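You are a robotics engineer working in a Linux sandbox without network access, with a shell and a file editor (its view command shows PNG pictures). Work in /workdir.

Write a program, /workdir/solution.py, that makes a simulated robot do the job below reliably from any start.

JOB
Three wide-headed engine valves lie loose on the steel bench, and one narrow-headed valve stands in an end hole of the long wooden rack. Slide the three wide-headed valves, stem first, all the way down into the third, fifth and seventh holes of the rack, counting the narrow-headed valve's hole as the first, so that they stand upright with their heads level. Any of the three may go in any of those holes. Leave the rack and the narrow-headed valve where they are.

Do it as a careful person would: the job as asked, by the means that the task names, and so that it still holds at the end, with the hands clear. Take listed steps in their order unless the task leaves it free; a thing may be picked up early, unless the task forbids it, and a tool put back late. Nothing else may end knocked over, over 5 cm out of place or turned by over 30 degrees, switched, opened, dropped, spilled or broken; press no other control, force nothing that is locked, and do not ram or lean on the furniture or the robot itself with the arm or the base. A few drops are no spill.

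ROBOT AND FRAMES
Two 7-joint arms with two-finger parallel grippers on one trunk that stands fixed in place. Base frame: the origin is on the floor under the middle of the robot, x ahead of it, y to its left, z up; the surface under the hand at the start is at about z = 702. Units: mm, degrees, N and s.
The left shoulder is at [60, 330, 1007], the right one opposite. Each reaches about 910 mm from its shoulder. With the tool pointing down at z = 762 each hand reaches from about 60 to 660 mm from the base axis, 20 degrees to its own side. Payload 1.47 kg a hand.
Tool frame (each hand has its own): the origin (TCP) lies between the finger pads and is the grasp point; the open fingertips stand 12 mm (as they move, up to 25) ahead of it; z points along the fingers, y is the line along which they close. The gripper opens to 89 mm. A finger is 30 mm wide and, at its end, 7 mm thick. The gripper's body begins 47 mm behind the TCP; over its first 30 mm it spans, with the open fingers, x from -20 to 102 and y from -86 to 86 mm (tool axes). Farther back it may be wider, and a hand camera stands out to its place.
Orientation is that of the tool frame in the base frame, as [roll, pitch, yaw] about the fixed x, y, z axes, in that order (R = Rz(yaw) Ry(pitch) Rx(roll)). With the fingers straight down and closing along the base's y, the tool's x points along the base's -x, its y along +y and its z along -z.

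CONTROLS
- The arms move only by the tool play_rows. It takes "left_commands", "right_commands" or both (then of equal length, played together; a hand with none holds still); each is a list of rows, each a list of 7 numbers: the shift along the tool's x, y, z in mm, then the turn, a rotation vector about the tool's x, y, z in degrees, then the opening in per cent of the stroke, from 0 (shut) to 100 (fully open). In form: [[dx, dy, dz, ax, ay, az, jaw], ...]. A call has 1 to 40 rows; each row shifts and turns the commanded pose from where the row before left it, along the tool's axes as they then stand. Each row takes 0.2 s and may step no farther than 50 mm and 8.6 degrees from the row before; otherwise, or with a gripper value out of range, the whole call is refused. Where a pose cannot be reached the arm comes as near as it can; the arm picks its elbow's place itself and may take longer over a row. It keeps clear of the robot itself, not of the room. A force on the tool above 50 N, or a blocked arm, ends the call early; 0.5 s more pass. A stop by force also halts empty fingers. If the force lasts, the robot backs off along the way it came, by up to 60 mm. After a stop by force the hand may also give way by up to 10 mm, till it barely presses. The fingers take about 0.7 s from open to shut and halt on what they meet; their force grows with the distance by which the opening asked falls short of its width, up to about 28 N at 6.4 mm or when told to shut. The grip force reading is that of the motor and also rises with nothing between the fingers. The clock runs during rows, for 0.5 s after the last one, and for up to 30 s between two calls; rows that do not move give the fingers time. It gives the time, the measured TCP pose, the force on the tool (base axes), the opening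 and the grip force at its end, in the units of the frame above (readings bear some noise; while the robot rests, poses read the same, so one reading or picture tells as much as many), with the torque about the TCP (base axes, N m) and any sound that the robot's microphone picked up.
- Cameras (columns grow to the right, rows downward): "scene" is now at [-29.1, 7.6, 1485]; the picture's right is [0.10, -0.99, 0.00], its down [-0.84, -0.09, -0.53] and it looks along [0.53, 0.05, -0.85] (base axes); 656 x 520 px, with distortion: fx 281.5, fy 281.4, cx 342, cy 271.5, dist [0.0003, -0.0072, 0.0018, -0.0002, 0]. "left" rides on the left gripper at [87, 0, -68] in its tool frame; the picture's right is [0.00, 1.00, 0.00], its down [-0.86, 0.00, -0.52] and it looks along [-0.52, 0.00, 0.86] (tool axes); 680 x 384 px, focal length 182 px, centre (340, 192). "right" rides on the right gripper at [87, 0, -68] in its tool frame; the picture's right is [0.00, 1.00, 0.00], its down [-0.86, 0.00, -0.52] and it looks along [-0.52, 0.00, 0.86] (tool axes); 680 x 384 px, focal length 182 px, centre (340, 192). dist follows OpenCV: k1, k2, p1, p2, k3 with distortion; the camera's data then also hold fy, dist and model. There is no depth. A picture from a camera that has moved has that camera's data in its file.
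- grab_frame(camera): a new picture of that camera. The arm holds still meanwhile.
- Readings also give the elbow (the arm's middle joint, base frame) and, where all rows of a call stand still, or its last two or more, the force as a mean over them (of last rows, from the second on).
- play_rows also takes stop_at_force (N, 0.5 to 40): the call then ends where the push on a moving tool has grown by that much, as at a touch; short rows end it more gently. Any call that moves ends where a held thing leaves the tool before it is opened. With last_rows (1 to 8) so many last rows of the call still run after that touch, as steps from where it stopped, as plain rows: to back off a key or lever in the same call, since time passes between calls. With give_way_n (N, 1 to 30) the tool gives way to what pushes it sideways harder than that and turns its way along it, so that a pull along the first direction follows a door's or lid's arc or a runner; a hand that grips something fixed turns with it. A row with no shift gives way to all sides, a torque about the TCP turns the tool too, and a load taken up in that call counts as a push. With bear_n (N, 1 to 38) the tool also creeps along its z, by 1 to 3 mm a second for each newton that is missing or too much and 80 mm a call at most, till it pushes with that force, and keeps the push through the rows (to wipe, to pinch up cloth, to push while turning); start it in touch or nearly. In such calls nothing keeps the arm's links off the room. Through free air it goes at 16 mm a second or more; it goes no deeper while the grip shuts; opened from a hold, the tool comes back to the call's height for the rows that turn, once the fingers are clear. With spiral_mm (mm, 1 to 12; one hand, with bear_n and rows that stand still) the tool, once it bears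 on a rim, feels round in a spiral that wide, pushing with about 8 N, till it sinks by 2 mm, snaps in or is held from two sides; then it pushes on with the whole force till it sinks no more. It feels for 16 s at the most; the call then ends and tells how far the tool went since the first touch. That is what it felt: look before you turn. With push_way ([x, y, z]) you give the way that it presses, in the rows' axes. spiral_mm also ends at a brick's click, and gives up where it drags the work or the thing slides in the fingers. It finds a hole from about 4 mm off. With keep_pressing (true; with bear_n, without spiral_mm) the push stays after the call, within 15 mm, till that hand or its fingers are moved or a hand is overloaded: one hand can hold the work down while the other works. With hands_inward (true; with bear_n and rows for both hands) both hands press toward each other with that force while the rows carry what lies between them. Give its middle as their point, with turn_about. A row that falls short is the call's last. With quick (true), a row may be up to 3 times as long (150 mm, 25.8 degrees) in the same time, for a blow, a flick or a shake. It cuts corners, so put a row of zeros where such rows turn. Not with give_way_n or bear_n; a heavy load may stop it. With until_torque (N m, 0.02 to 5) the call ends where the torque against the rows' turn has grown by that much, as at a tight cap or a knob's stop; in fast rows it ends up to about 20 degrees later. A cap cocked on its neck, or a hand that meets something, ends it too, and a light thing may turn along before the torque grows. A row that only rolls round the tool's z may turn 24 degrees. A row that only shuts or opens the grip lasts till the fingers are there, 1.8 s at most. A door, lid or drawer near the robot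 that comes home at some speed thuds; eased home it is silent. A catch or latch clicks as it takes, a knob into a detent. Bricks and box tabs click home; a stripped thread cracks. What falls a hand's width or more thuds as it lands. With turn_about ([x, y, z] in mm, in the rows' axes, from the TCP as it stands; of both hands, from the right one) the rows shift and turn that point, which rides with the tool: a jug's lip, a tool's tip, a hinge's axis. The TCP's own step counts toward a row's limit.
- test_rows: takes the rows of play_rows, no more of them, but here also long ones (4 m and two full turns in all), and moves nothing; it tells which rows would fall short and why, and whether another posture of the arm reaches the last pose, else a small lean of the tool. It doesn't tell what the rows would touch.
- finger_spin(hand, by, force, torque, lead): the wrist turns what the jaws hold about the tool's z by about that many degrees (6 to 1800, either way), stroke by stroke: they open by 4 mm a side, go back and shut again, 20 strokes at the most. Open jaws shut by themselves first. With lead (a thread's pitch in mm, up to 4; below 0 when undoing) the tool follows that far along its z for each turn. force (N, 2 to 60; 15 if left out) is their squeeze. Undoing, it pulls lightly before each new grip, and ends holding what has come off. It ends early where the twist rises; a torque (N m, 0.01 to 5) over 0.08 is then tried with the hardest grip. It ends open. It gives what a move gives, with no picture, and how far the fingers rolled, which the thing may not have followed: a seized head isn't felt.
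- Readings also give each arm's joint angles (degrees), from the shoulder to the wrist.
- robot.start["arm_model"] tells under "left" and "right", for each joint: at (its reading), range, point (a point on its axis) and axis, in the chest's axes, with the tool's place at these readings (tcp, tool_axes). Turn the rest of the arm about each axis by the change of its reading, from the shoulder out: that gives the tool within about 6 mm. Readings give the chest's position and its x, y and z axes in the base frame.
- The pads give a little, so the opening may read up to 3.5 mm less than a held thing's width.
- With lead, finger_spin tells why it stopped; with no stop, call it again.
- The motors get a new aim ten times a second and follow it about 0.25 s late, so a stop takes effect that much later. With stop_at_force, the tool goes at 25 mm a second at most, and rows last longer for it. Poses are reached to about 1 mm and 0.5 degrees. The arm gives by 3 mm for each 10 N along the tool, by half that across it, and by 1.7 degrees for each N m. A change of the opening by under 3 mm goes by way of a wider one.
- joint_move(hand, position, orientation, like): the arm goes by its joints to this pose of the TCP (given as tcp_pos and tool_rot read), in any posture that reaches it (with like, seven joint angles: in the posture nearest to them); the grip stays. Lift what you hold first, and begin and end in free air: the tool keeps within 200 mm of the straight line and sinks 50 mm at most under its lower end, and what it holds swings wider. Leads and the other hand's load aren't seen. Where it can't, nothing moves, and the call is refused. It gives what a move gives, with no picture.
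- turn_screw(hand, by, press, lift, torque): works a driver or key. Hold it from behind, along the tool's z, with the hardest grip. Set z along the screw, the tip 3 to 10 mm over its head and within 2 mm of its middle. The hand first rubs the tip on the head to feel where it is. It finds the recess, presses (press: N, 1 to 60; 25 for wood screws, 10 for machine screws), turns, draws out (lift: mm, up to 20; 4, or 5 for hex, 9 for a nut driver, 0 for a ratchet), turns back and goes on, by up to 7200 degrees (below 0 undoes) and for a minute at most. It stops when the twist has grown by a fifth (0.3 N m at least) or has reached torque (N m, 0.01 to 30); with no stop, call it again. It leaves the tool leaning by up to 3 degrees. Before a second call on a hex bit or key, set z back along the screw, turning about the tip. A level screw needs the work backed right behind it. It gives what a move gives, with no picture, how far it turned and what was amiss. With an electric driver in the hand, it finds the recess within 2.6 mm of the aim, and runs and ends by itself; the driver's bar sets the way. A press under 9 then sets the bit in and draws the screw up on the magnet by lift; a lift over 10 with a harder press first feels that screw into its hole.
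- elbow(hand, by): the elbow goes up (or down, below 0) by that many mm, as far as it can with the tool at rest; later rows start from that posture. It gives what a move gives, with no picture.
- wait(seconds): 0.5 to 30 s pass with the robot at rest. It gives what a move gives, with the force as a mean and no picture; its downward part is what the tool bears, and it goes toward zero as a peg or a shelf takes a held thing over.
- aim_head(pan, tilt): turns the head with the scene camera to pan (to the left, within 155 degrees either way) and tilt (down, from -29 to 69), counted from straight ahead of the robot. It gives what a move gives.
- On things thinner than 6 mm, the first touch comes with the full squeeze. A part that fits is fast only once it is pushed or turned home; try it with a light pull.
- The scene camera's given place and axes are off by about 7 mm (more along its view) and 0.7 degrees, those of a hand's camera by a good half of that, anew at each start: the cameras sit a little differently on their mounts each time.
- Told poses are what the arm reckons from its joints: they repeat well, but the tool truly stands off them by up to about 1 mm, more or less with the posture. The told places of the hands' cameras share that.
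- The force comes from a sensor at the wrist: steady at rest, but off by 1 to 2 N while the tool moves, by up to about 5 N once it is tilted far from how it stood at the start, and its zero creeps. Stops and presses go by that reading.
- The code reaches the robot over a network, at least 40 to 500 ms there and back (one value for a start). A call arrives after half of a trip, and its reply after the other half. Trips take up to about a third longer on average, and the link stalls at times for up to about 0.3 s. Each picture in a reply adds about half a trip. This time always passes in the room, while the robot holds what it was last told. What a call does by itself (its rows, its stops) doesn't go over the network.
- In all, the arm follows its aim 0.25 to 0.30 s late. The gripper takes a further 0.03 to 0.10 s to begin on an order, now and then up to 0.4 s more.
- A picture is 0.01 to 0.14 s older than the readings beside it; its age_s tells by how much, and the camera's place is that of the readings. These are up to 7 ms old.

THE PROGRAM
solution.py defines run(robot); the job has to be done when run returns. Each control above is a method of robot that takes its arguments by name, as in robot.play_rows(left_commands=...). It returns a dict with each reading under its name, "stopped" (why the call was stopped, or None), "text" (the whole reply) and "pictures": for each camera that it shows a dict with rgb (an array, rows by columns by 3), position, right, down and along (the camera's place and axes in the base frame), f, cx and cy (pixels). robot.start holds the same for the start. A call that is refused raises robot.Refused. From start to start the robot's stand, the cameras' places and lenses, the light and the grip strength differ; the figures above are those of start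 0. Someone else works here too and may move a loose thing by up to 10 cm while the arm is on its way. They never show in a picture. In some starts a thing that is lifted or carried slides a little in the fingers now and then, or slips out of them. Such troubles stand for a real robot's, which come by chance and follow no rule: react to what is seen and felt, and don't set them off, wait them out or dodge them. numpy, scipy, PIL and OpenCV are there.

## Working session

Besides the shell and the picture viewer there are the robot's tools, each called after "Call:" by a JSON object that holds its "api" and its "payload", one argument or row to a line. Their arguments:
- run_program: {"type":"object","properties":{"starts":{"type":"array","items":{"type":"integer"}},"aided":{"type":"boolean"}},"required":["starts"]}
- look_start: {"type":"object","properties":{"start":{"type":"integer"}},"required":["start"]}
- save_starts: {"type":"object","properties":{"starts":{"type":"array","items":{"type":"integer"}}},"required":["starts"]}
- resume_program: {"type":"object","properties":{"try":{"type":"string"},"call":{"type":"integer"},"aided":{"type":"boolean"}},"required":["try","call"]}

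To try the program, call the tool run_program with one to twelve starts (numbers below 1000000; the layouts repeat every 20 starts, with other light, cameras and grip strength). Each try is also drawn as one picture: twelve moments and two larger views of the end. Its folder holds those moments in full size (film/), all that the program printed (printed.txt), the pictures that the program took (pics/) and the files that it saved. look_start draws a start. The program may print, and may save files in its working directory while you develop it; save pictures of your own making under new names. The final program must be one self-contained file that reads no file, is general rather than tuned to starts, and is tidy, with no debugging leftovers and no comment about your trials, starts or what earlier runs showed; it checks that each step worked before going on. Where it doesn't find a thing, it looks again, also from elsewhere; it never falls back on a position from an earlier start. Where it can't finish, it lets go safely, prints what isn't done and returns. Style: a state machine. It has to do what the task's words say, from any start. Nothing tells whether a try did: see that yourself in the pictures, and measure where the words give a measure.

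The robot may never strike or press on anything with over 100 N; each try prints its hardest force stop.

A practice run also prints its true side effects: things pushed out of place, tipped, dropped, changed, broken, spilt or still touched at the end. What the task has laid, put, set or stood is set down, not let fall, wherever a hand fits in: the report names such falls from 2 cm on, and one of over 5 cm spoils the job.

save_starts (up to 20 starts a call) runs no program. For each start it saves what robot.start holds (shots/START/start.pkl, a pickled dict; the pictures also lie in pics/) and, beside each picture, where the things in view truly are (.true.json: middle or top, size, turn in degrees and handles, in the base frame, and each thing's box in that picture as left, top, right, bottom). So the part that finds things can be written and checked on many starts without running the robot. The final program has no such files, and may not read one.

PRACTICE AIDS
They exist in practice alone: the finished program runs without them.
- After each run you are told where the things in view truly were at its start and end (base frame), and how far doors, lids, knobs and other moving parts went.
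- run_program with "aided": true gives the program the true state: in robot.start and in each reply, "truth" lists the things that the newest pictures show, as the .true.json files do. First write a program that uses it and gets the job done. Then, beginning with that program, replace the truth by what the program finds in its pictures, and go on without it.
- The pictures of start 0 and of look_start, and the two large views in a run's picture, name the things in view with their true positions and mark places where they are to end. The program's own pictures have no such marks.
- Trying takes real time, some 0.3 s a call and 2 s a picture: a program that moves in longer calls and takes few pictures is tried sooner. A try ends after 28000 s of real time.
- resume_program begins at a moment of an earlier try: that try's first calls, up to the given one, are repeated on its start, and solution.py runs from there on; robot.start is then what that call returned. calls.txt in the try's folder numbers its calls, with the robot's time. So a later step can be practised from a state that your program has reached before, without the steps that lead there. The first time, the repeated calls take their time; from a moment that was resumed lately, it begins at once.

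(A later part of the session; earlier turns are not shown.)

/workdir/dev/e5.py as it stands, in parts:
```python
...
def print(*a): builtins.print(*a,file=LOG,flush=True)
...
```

View /tmp/a.png

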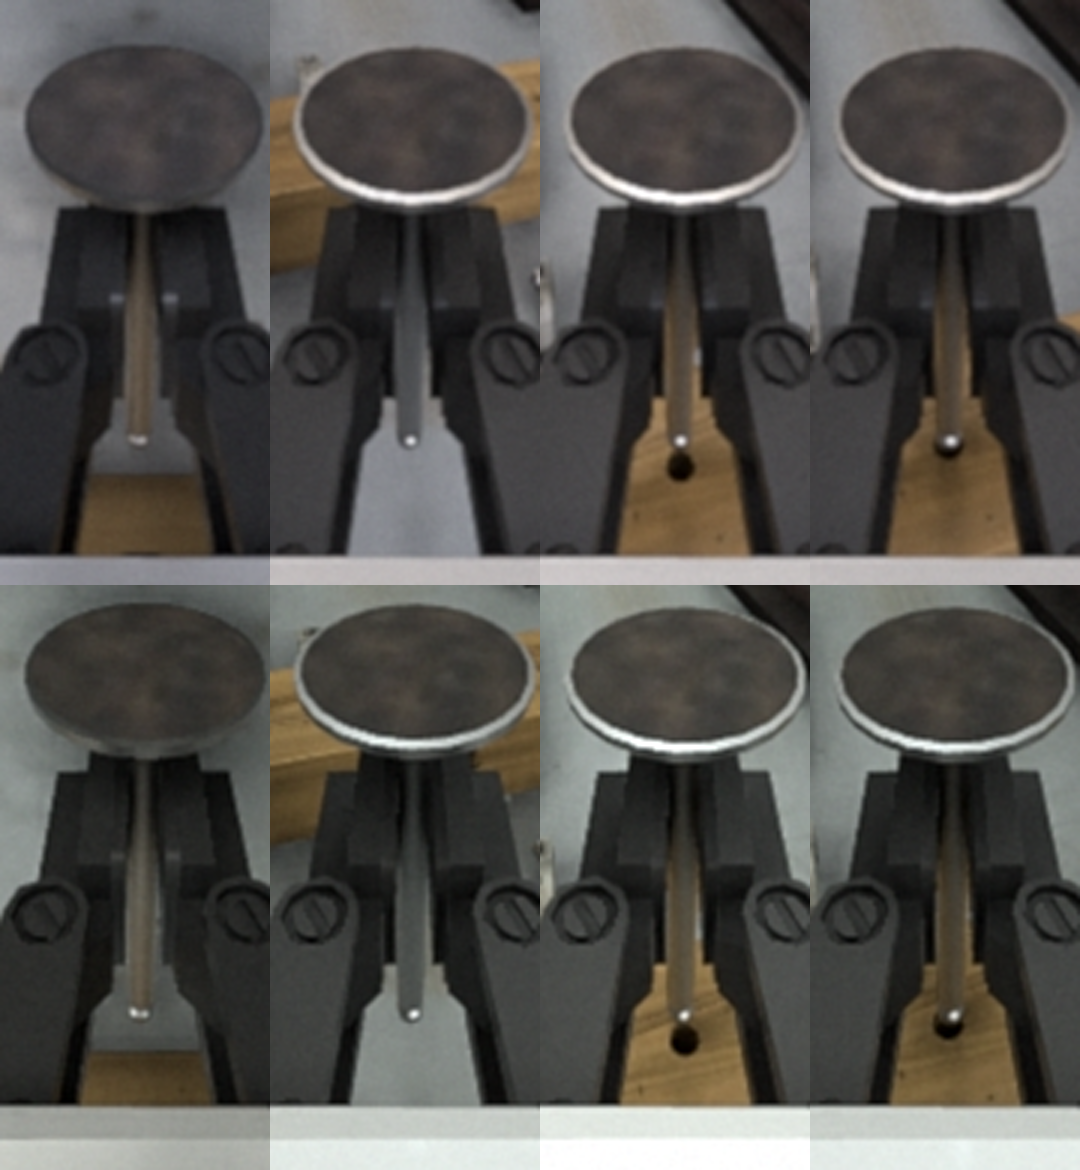

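```bash
cd /workdir/dev; mkdir -p src; cat > src/10_head.py <<'EOF'
"""Stand three loose inlet valves in holes 3, 5 and 7 of a wooden rack.

A hand grips a lying valve by the stem, just under the head, turns it upright
close over the bench and carries it with the head above level fingers. The
hand's camera then shows head, tip and hole in one picture, by which the tip is
steered into the hole. Units: mm, degrees, N; places are in the base frame.
"""
from dataclasses import dataclass, replace
from itertools import product

import cv2
import numpy as np
from scipy.ndimage import map_coordinates
from scipy.optimize import least_squares
from scipy.spatial.transform import Rotation

# The parts.
BENCH_Z = 702.0
RACK_SIZE = np.array([385.0, 60.0, 50.0])
HOLE_COUNT, HOLE_PITCH, HOLE_DEPTH = 8, 48.0, 42.0
WANTED_HOLES = (3, 5, 7)
VALVE_LENGTH, STEM_RADIUS, HEAD_RADIUS = 131.0, 3.5, 20.0
FACE_RADIUS, NARROW_FACE_RADIUS = 19.0, 16.0
LYING_TILT = 82.7
# Radius of a valve at distances from the face of its head.
PROFILE = np.array([(0, 19.0), (1, 20.0), (2.5, 20.0), (5, 16.5), (8, 11.5), (12, 7.6),
                    (17, 5.2), (24, 3.9), (32, 3.5), (131, 3.5)])
UP = np.array([0.0, 0.0, 1.0])


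# ---------------------------------------------------------------- geometry

def unit(vector):
    vector = np.asarray(vector, float)
    return vector / np.linalg.norm(vector, axis=-1, keepdims=True)


def direction(heading, tilt=90.0):
    """Unit vector that leans from straight down by `tilt` toward `heading`."""
    heading, tilt = np.radians(heading), np.radians(tilt)
    return np.array([np.sin(tilt) * np.cos(heading), np.sin(tilt) * np.sin(heading),
                     -np.cos(tilt)])


def heading_of(vector):
    return np.degrees(np.arctan2(vector[1], vector[0]))


def wrapped(angle):
    return (angle + 180.0) % 360.0 - 180.0


def turn(rotation_vector):
    return Rotation.from_rotvec(rotation_vector, degrees=True).as_matrix()


def turn_of(matrix):
    return Rotation.from_matrix(matrix).as_rotvec(degrees=True)


def square_to(axis):
    """Two unit vectors square to `axis` and to each other."""
    first = unit(np.cross(axis, UP if abs(axis[2]) < 0.9 else [1.0, 0.0, 0.0]))
    return first, np.cross(axis, first)


def circle(centre, axis, radius, count):
    first, second = square_to(axis)
    angles = np.linspace(0, 2 * np.pi, count, endpoint=False)[:, None]
    return centre + radius * (np.cos(angles) * first + np.sin(angles) * second)


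@dataclass
class Pose:
    """A frame: its origin, and its axes as columns."""
    origin: np.ndarray
    axes: np.ndarray

    def to_base(self, points):
        return np.asarray(points) @ self.axes.T + self.origin

    def to_local(self, points):
        return (np.asarray(points) - self.origin) @ self.axes

    def shifted(self, shift):
        return Pose(self.origin + shift, self.axes)


@dataclass
class Valve:
    """A valve, by the middle of its face and the direction of its stem."""
    face: np.ndarray
    axis: np.ndarray

    @classmethod
    def lying(cls, middle, heading, bench):
        axis = direction(heading, LYING_TILT)
        height = bench + STEM_RADIUS - axis[2] * VALVE_LENGTH / 2
        return cls(np.array([middle[0], middle[1], height]) - axis * VALVE_LENGTH / 2, axis)

    def at(self, distance):
        return self.face + np.multiply.outer(distance, self.axis)

    @property
    def tip(self):
        return self.at(VALVE_LENGTH)

    @property
    def middle(self):
        return self.at(VALVE_LENGTH / 2)

    @property
    def heading(self):
        return heading_of(self.axis)

    @property
    def tilt(self):
        return np.degrees(np.arccos(np.clip(-self.axis[2], -1, 1)))

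    def to_base(self, pose):
        return Valve(pose.to_base(self.face), pose.axes @ self.axis)

    def to_local(self, pose):
        return Valve(pose.to_local(self.face), self.axis @ pose.axes)

    def surface(self):
        """Points spread over the valve."""
        return np.vstack([circle(self.at(1.5), self.axis, HEAD_RADIUS, 12),
                          self.at(np.linspace(10, VALVE_LENGTH, 16))])

    def distance(self, points):
        """Distance of points from the valve, taken as a disc and a rod."""
        offset = points - self.face
        along = offset @ self.axis
        radial = np.linalg.norm(offset - along[..., None] * self.axis, axis=-1)
        gaps = [np.hypot(np.maximum(np.maximum(-along, along - length), 0),
                         np.maximum(radial - radius, 0))
                for length, radius in ((5, HEAD_RADIUS), (12, 11), (VALVE_LENGTH, STEM_RADIUS))]
        return np.min(gaps, axis=0)


@dataclass
class Rack:
    """The rack; `heading` is the direction in which its holes are counted."""
    x: float
    y: float
    heading: float
    bench: float = BENCH_Z

    @property
    def pose(self):
        return Pose(np.array([self.x, self.y, self.bench + RACK_SIZE[2] / 2]),
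                    turn(UP * self.heading))

    @property
    def top(self):
        return self.bench + RACK_SIZE[2]

    @property
    def front(self):
        """Level direction from the rack toward the robot's side of it."""
        side = direction(self.heading + 90)
        return side if side[0] < 0 else -side

    def hole(self, number):
        """The middle of a hole's mouth."""
        along = (number - (HOLE_COUNT + 1) / 2) * HOLE_PITCH
        return self.pose.to_base([along, 0, RACK_SIZE[2] / 2])

    def seated(self, number):
        """A valve that stands all the way down in a hole."""
        return Valve(self.hole(number) + UP * (VALVE_LENGTH - HOLE_DEPTH), -UP)

    def corners(self):
        return self.pose.to_base(np.array(list(product((-0.5, 0.5), repeat=3))) * RACK_SIZE)

    def distance(self, points):
        outside = np.abs(self.pose.to_local(points)) - RACK_SIZE / 2
        return np.linalg.norm(np.maximum(outside, 0), axis=-1) + np.minimum(outside.max(-1), 0)
EOF
cat > src/20_view.py <<'EOF'


# ---------------------------------------------------------------- pictures

class View:
    """A picture with its camera. `mount` corrects the camera's told place: a shift
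    and a turn in its own axes. `opening` is that of the fingers in a hand's picture."""

    def __init__(self, picture, mount=np.zeros(6), opening=None):
        self.rgb = picture["rgb"].astype(np.float32)
        self.grey = self.rgb.mean(axis=2)
        axes = np.column_stack([picture["right"], picture["down"], picture["along"]])
        self.told = Pose(np.array(picture["position"], float),
                         Rotation.from_matrix(axes).as_matrix())
        self.focal = np.array([picture["f"], picture.get("fy", picture["f"])], float)
        self.centre = np.array([picture["cx"], picture["cy"]], float)
        self.distortion = np.array(picture.get("dist", np.zeros(5)), float)
        self.set_mount(mount)
        self.clear = self.clear_of_hand(opening)
        self.wood = self.wood_colour()

    def set_mount(self, mount):
        self.pose = Pose(self.told.to_base(mount[:3]), self.told.axes @ turn(mount[3:]))

    def clear_of_hand(self, opening):
        """1 where the picture isn't covered by the hand that carries the camera."""
        clear = np.ones(self.grey.shape, np.uint8)
        if opening is not None:
            gap, tip = opening * 0.85, 203 + opening * 0.2
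            finger = np.array([(gap - 12, tip), (gap + 22, tip), (gap * 1.2 + 55, 265),
                               (gap * 1.1 + 175, 320), (gap * 1.1 + 190, 400),
                               (0, 400), (0, 330), (gap * 1.2 - 12, 330)])
            for side in (-1, 1):
                outline = finger * (side, 1) + (self.centre[0], 0)
                cv2.fillPoly(clear, [outline.astype(np.int32)], 0)
        return clear

    def wood_colour(self):
        """Red over blue, with the picture's grey as zero."""
        red, blue = self.rgb[..., 0], self.rgb[..., 2]
        lit = (self.grey > 60) & (self.grey < 235) & (np.abs(red - blue) < 0.3 * self.grey)
        cast = np.median(red[lit] / blue[lit]) if lit.any() else 1.0
        return red - cast * blue

    def project(self, points):
        local = self.pose.to_local(points)
        flat = local[..., :2] / np.maximum(local[..., 2:], 1.0)
        if self.distortion.any():
            k1, k2, p1, p2, k3 = self.distortion
            x, y = flat[..., 0], flat[..., 1]
            r2 = np.minimum(x * x + y * y, 3.0)
            radial = 1 + r2 * (k1 + r2 * (k2 + r2 * k3))
            flat = np.stack([x * radial + 2 * p1 * x * y + p2 * (r2 + 2 * x * x),
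                             y * radial + 2 * p2 * x * y + p1 * (r2 + 2 * y * y)], axis=-1)
        return flat * self.focal + self.centre

    def at_height(self, pixel, height):
        """Where a pixel's line of sight meets a level (for a hand's camera)."""
        ray = self.pose.axes @ np.append((np.asarray(pixel) - self.centre) / self.focal, 1)
        return self.pose.origin + ray * (height - self.pose.origin[2]) / ray[2]

    def shows(self, pixels):
        return sample(self.clear, pixels, order=0, mode="constant") > 0

    def top_view(self, image, low, high, height, cell):
        """An image as seen from above on a level; its rows run along x. Also gives
        which cells are in sight, and their places."""
        xs, ys = (np.arange(low[i], high[i], cell) for i in (0, 1))
        places = np.stack(np.meshgrid(xs, ys, [height], indexing="ij"), axis=-1)[:, :, 0]
        pixels = self.project(places)
        return sample(image, pixels), self.shows(pixels), places


def sample(image, pixels, order=1, mode="nearest"):
    pixels = np.asarray(pixels, float)
    flat = pixels.reshape(-1, 2)
    values = map_coordinates(image, [flat[:, 1], flat[:, 0]], order=order, mode=mode)
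    return values.reshape(pixels.shape[:-1])


def blurred(image, sigma):
    return cv2.GaussianBlur(image, (0, 0), sigma)


def normals_of(tangents):
    return unit(np.stack([tangents[..., 1], -tangents[..., 0]], axis=-1) + 1e-9)


def outward(ring):
    """Outward normals of a closed convex line of pixels."""
    normals = normals_of(np.roll(ring, -1, axis=0) - np.roll(ring, 1, axis=0))
    return normals * np.sign(np.sum(normals * (ring - ring.mean(axis=0))))


def steepest_rise(image, pixels, normals, reach):
    """Along each normal: the pixel where the image rises most steeply, and how steeply."""
    steps = np.arange(-reach, reach + 0.01, 0.25)
    lines = pixels[:, None] + steps[:, None] * normals[:, None]
    rise = (sample(image, lines + 0.75 * normals[:, None])
            - sample(image, lines - 0.75 * normals[:, None]))
    peak = rise.argmax(axis=1)
    strength = rise.max(axis=1)
    near = np.abs(steps - steps[peak][:, None]) <= 2
    weight = np.maximum(rise - 0.6 * strength[:, None], 0) * near + 1e-9
    offset = (weight * steps).sum(axis=1) / weight.sum(axis=1)
    inside = (peak > 0) & (peak < len(steps) - 1)
    return pixels + offset[:, None] * normals, strength * inside
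EOF
cat > lib.py <<'EOF'
import glob,pickle,sys
for f in sorted(glob.glob('/workdir/dev/src/*.py')): exec(compile(open(f).read(),f,'exec'))
np.set_printoptions(precision=2,suppress=True,linewidth=160)
def load(run): return pickle.load(open(f'/workdir/runs/{run}/log.pkl','rb'))
def true_rack(truth):
    for t in truth:
        if t['name']=='wooden valve rack': return Rack(t['centre'][0],t['centre'][1],t['yaw']+90)
EOF
python3 - <<'EOF'
exec(open('/workdir/dev/lib.py').read())
out=[]
for run,tag in [('002_start0','valve'),('005_start1','pre'),('005_start3','pre'),('005_start5','pre')]:
    e=[e for e in load(run) if e['tag']==tag][0]; v=View(e['pic'])
    c=min([t['centre'] for t in e['reply']['truth'] if t['name']=='inlet valve'],key=lambda c:abs(c[1]-v.pose.origin[1]))
    val=Valve.lying(c,0,702)
    s=np.arange(-10,140,1/8); r=np.arange(-24,24,1/8)
    P=val.at(s)[None]+r[:,None,None]*np.array([0,1,0])
    im=np.stack([sample(v.rgb[...,k],v.project(P),3) for k in range(3)],-1).clip(0,255).astype(np.uint8).copy()
    if len(out)==0:
      for sg in(-1,1):
        for a,b in PROFILE: cv2.circle(im,(int((a+10)*8),int((24+sg*b)*8)),2,(255,0,0),-1)
    out.append(im)
cv2.imwrite('/tmp/a.png',np.vstack(out[:3])[...,::-1])
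EOF
```

```text
(no output)
```

View /tmp/a.png

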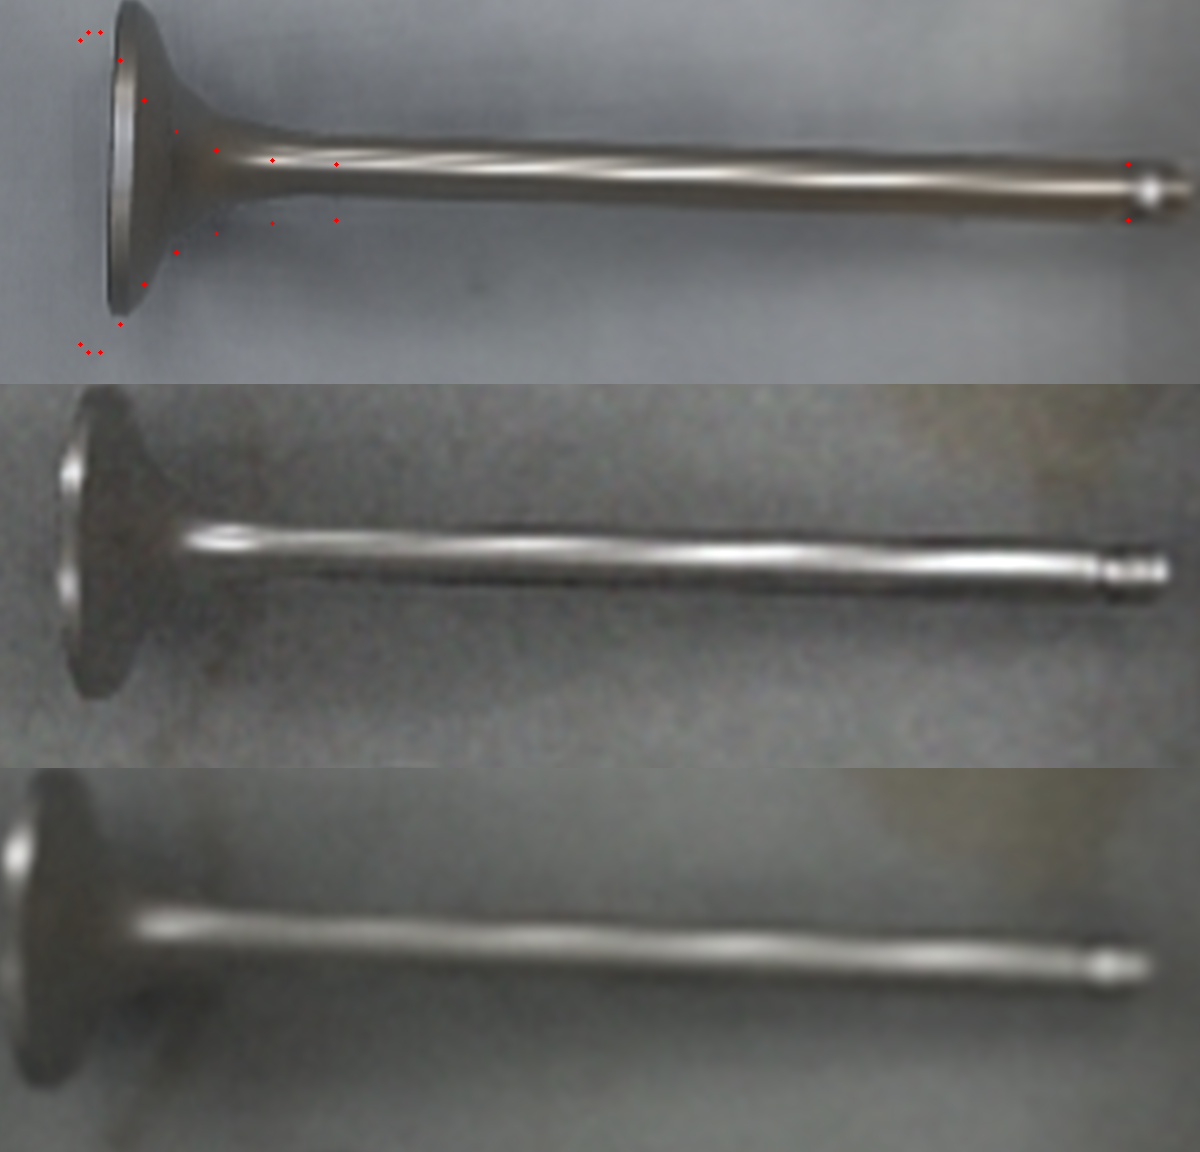

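```bash
cd /workdir/dev; python3 - <<'EOF'
s=open('src/10_head.py').read()
a=s.index('# Radius of a valve at'); b=s.index('UP = np')
s=s[:a]+s[b:]
open('src/10_head.py','w').write(s)
EOF
cat > src/30_rack.py <<'EOF'


# ---------------------------------------------------------------- finding the rack

SEARCH_LOW, SEARCH_HIGH = np.array([150.0, -620.0]), np.array([900.0, 620.0])


def spot_rack(view, bench):
    """Rough place of a wood-coloured bar of the rack's size, or None."""
    cell = 5.0
    wooden = (view.wood > 0.4 * view.grey + 5).astype(np.float32)
    top, seen, places = view.top_view(wooden, SEARCH_LOW, SEARCH_HIGH, bench + 35, cell)
    top = np.where(seen, top, 0.3).astype(np.float32)
    steps = np.arange(-48, 49) * cell
    offsets = np.stack(np.meshgrid(steps, steps, indexing="ij"), axis=-1)
    best, rack = 0.55, None
    for heading in range(0, 180, 3):
        along = np.abs(offsets @ direction(heading)[:2]) - RACK_SIZE[0] / 2
        across = np.abs(offsets @ direction(heading + 90)[:2]) - RACK_SIZE[1] / 2
        gap = np.maximum(along, across)
        inside, around = gap < 0, (gap > 15) & (gap < 45)
        kernel = (inside / inside.sum() - around / around.sum()).astype(np.float32)
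        score = cv2.filter2D(top, -1, kernel, borderType=cv2.BORDER_CONSTANT)
        peak = np.unravel_index(score.argmax(), score.shape)
        if score[peak] > best:
            best, rack = score[peak], Rack(*places[peak][:2], heading, bench)
    return rack


def rack_outline(view, rack):
    """Points of the rack's outline in its own frame, and their normals in the picture."""
    half = RACK_SIZE / 2
    eye = rack.pose.to_local(view.pose.origin)
    points, normals = [], []
    for axis, signs in product(range(3), product((-1, 1), repeat=2)):
        others = [i for i in range(3) if i != axis]
        facing = np.array(signs) * eye[others] > half[others]
        if facing[0] == facing[1]:
            continue
        line = np.zeros((int(RACK_SIZE[axis] / (8 if axis == 0 else 3)), 3))
        line[:, others] = np.array(signs) * half[others]
        line[:, axis] = np.linspace(4 - half[axis], half[axis] - 4, len(line))
        pixels = view.project(rack.pose.to_base(line))
        normal = normals_of(pixels[-1] - pixels[0])
        normal *= np.sign(normal @ (pixels.mean(axis=0) - view.project(rack.pose.origin)))
        points.append(line)
        normals.append(np.tile(normal, (len(line), 1)))
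    return np.vstack(points), np.vstack(normals)


def rack_edges(view, rack, reach):
    """Where the wood ends near the rack's outline: own points, pixels and normals."""
    points, normals = rack_outline(view, rack)
    pixels = view.project(rack.pose.to_base(points))
    wood = blurred(view.wood, 0.7)
    found, strength = steepest_rise(-wood, pixels, normals, reach)
    inner, outer = sample(wood, found - 3 * normals), sample(wood, found + 3 * normals)
    inner_grey = sample(view.grey, found - 3 * normals)
    good = (view.shows(found + 3 * normals) & view.shows(found - 3 * normals)
            & (inner > 0.35 * inner_grey + 4) & (outer < 0.35 * inner) & (strength > 0.2 * inner))
    return points[good], found[good], normals[good]


def fit_rack(views, rack, mount=None, reaches=(14, 7, 3, 3)):
    """Fit the rack to its outline in the views. Given a mount, that of their camera and
    the bench's height are fitted as well. Returns the rack and the mount, or None."""
    values = np.array([rack.x, rack.y, rack.heading])
    expected, spread = values, np.array([30.0, 30.0, 10.0])
    if mount is not None:
        values = np.concatenate([values, [rack.bench], mount])
        expected = np.concatenate([expected, [BENCH_Z], np.zeros(6)])
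        spread = np.concatenate([spread, [1.0], [1.5] * 3, [0.12] * 3])

    def model(values):
        if mount is None:
            return Rack(*values, rack.bench)
        for view in views:
            view.set_mount(values[4:])
        return Rack(*values[:4])

    def misses(values, edges):
        pose = model(values).pose
        return np.concatenate([np.sum((view.project(pose.to_base(points)) - found) * normals, 1)
                               for view, (points, found, normals) in zip(views, edges)])

    def costs(values, edges, scale):
        miss = misses(values, edges)
        robust = np.sign(miss) * scale * np.sqrt(np.log1p((miss / scale) ** 2))
        return np.concatenate([robust, (values - expected) / spread])

    for reach in reaches:
        edges = [rack_edges(view, model(values), reach) for view in views]
        if sum(len(points) for points, _, _ in edges) < 30:
            return None
        values = least_squares(costs, values, args=(edges, reach / 5)).x
    close = np.abs(misses(values, edges)) < 1.2
    points = np.vstack([points for points, _, _ in edges])[close]
    at_ends = np.abs(points[:, 0]) > RACK_SIZE[0] / 2 - 1
    if close.sum() < 35 * len(views) or at_ends.sum() < 8 or close.mean() < 0.7:
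        return None
    return model(values), values[4:]


def rack_shadow(view, rack, margin):
    """1 where the rack, widened by `margin` pixels, covers the picture."""
    covered = np.zeros(view.grey.shape, np.uint8)
    corners = np.clip(view.project(rack.corners()), -3000, 3000).astype(np.int32)
    cv2.fillConvexPoly(covered, cv2.convexHull(corners), 1)
    return cv2.dilate(covered, np.ones((2 * margin + 1,) * 2, np.uint8))
EOF
cat > t_rack.py <<'EOF'
exec(open('/workdir/dev/lib.py').read())
import time
for s in range(20):
    st=pickle.load(open(f'../shots/{s}/start.pkl','rb'))
    import json
    ex=[t for t in json.load(open(f'../shots/{s}/pics/000_scene.true.json'))['things'] if t['name']=='exhaust valve'][0]['centre']
    o=[]
    for c in('scene','left','right'):
        v=View(st['pictures'][c],opening=None if c=='scene' else 89); t=time.time()
        r=spot_rack(v,702); f=r and fit_rack([v],r)
        o.append(None if not f else (np.array([f[0].x-ex[0],f[0].y-ex[1]+168,f[0].heading-90]).round(1).tolist()))
    print(s,o,round(time.time()-t,2))
for run in ['005_start1','005_start3','005_start5','005_start6','007_start0']:
    L=load(run); tr=[true_rack(e['reply']['truth']) for e in L]; tr=[t for t in tr if t][0]
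    for h in('left','right'):
        V=[View(e['pic'],opening=e['state'][h+'_opening']) for e in L if e['cam']==h and e['tag'] in('high','pre','rolled','obs','turned','up')]
        if not V: continue
        f=fit_rack(V,tr,np.zeros(6))
        print(run,h,len(V),f and (np.array([f[0].x-tr.x,f[0].y-tr.y,f[0].heading-tr.heading,f[0].bench]),f[1]))
EOF
python3 t_rack.py
```

```text
0 [[13.9, -10.4, 0.1], [0.1, -1.1, -0.2], [2.8, -2.4, 0.0]] 0.23
1 [[4.1, 4.3, 0.2], [-7.5, -4.3, 0.3], [-2.3, 3.1, -0.3]] 0.2
2 [[-12.7, -7.2, 0.8], [-0.2, -0.6, 0.0], [-3.2, 3.4, -0.1]] 0.17
3 [[-0.9, 10.4, 0.4], [0.0, 0.6, -0.3], [-1.5, 4.7, 0.5]] 0.17
4 [[1.4, 4.9, -0.7], [-2.2, -1.6, 0.2], [-2.5, -2.7, -0.3]] 0.17
5 [[15.9, -0.6, -0.8], [-7.7, -2.7, 0.4], [-2.3, -0.2, 0.1]] 0.17
6 [[-2.1, 9.9, 0.3], [1.6, 9.5, 0.5], None] 0.17
7 [[6.6, 0.0, 0.2], [-1.2, 0.4, 0.1], [1.6, -0.3, -0.9]] 0.16
8 [[5.0, -3.0, 0.6], [0.7, -5.3, 0.0], [-3.9, 2.6, 0.4]] 0.16
9 [[4.9, -0.8, -0.2], [2.6, -2.0, 0.3], [-2.0, -2.3, 0.2]] 0.16
10 [[19.4, -3.0, 0.4], None, [8.4, -1.1, -0.2]] 0.16
11 [[-0.5, 10.9, -0.7], [-1.0, -1.6, 0.0], [6.8, 3.3, -0.6]] 0.17
12 [[10.7, 5.7, 0.4], [1.8, -8.4, 0.4], [-1.0, 2.1, 0.1]] 0.17
13 [[4.0, 11.7, -1.7], [0.8, -5.6, 0.2], [6.7, -5.2, 0.6]] 0.17
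14 [[4.7, 9.4, 0.3], [0.1, 2.1, -0.6], [-3.1, 2.9, -0.3]] 0.16
15 [[5.8, -3.3, 0.2], [0.0, -2.2, 0.1], [-10.4, 2.1, -0.3]] 0.17
16 [[-1.5, -2.7, 0.3], [-0.7, 0.4, 0.5], [-0.7, 0.5, -0.4]] 0.17
17 [[1.9, -2.0, 0.7], [-4.5, -4.0, -0.3], [-1.4, -1.7, 0.4]] 0.16
18 [[-14.8, -1.0, 0.3], [1.9, -1.0, 0.7], [0.2, -1.8, 0.3]] 0.2
19 [[11.5, 7.7, -0.1], [0.6, -3.2, 0.2], [0.1, 1.7, -0.7]] 0.19
005_start1 left 5 (array([  0.17,  -0.3 ,  -0.03, 702.09]), array([ 0.23,  6.37, -3.53, -0.2 ,  0.3 , -0.01]))
005_start1 right 7 (array([  0.64,   0.2 ,  -0.1 , 702.32]), array([-2.86,  1.49, -1.77, -0.18,  0.05,  0.  ]))
005_start3 left 7 (array([ -0.59,  -0.6 ,  -0.24, 702.88]), array([ 0.05, -0.19, -0.18,  0.26, -0.32, -0.36]))
005_start3 right 5 (array([  1.14,   0.67,  -0.01, 702.48]), array([-1.53, -1.68,  3.6 , -0.13, -0.09,  0.35]))
005_start5 left 7 (array([ -0.61,   0.32,   0.11, 703.09]), array([ 0.64,  4.74, -2.74, -0.33,  0.16,  0.04]))
005_start5 right 5 (array([ -0.91,  -1.29,  -0.09, 703.49]), array([ 1.53, -1.09,  3.73,  0.07,  0.19,  0.21]))
005_start6 left 7 (array([  0.1 ,   0.76,   0.21, 703.12]), array([ 0.29,  0.61, -5.96, -0.03, -0.39, -0.02]))
005_start6 right 5 (array([ -0.58,  -0.21,  -0.02, 702.51]), array([ -0.24,  -1.59, -10.42,   0.2 ,   0.08,   0.24]))
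007_start0 left 11 (array([  0.6 ,  -0.18,  -0.  , 700.98]), array([-1.08, -2.56, -0.54, -0.21,  0.05, -0.12]))
```

```bash
cd /workdir; ls; ls dev dev/src runs; cat dev/lib.py
```

```text
dev
pics
runs
shots
solution.py
start0
dev:
base.py
e1.py
e2.py
e3.py
e4.py
e5.py
kin.py
lib.py
mont.py
slips.py
src
t_kin.py
t_kin2.py
t_rack.py

dev/src:
10_head.py
20_view.py
30_rack.py

runs:
002_start0
003_start0
004_start0
005_start0
005_start1
005_start2
005_start3
005_start4
005_start5
005_start6
005_start7
006_start0
006_start2
006_start4
006_start7
007_start0
007_start4
007_start7
import glob,pickle,sys
for f in sorted(glob.glob('/workdir/dev/src/*.py')): exec(compile(open(f).read(),f,'exec'))
np.set_printoptions(precision=2,suppress=True,linewidth=160)
def load(run): return pickle.load(open(f'/workdir/runs/{run}/log.pkl','rb'))
def true_rack(truth):
    for t in truth:
        if t['name']=='wooden valve rack': return Rack(t['centre'][0],t['centre'][1],t['yaw']+90)
```

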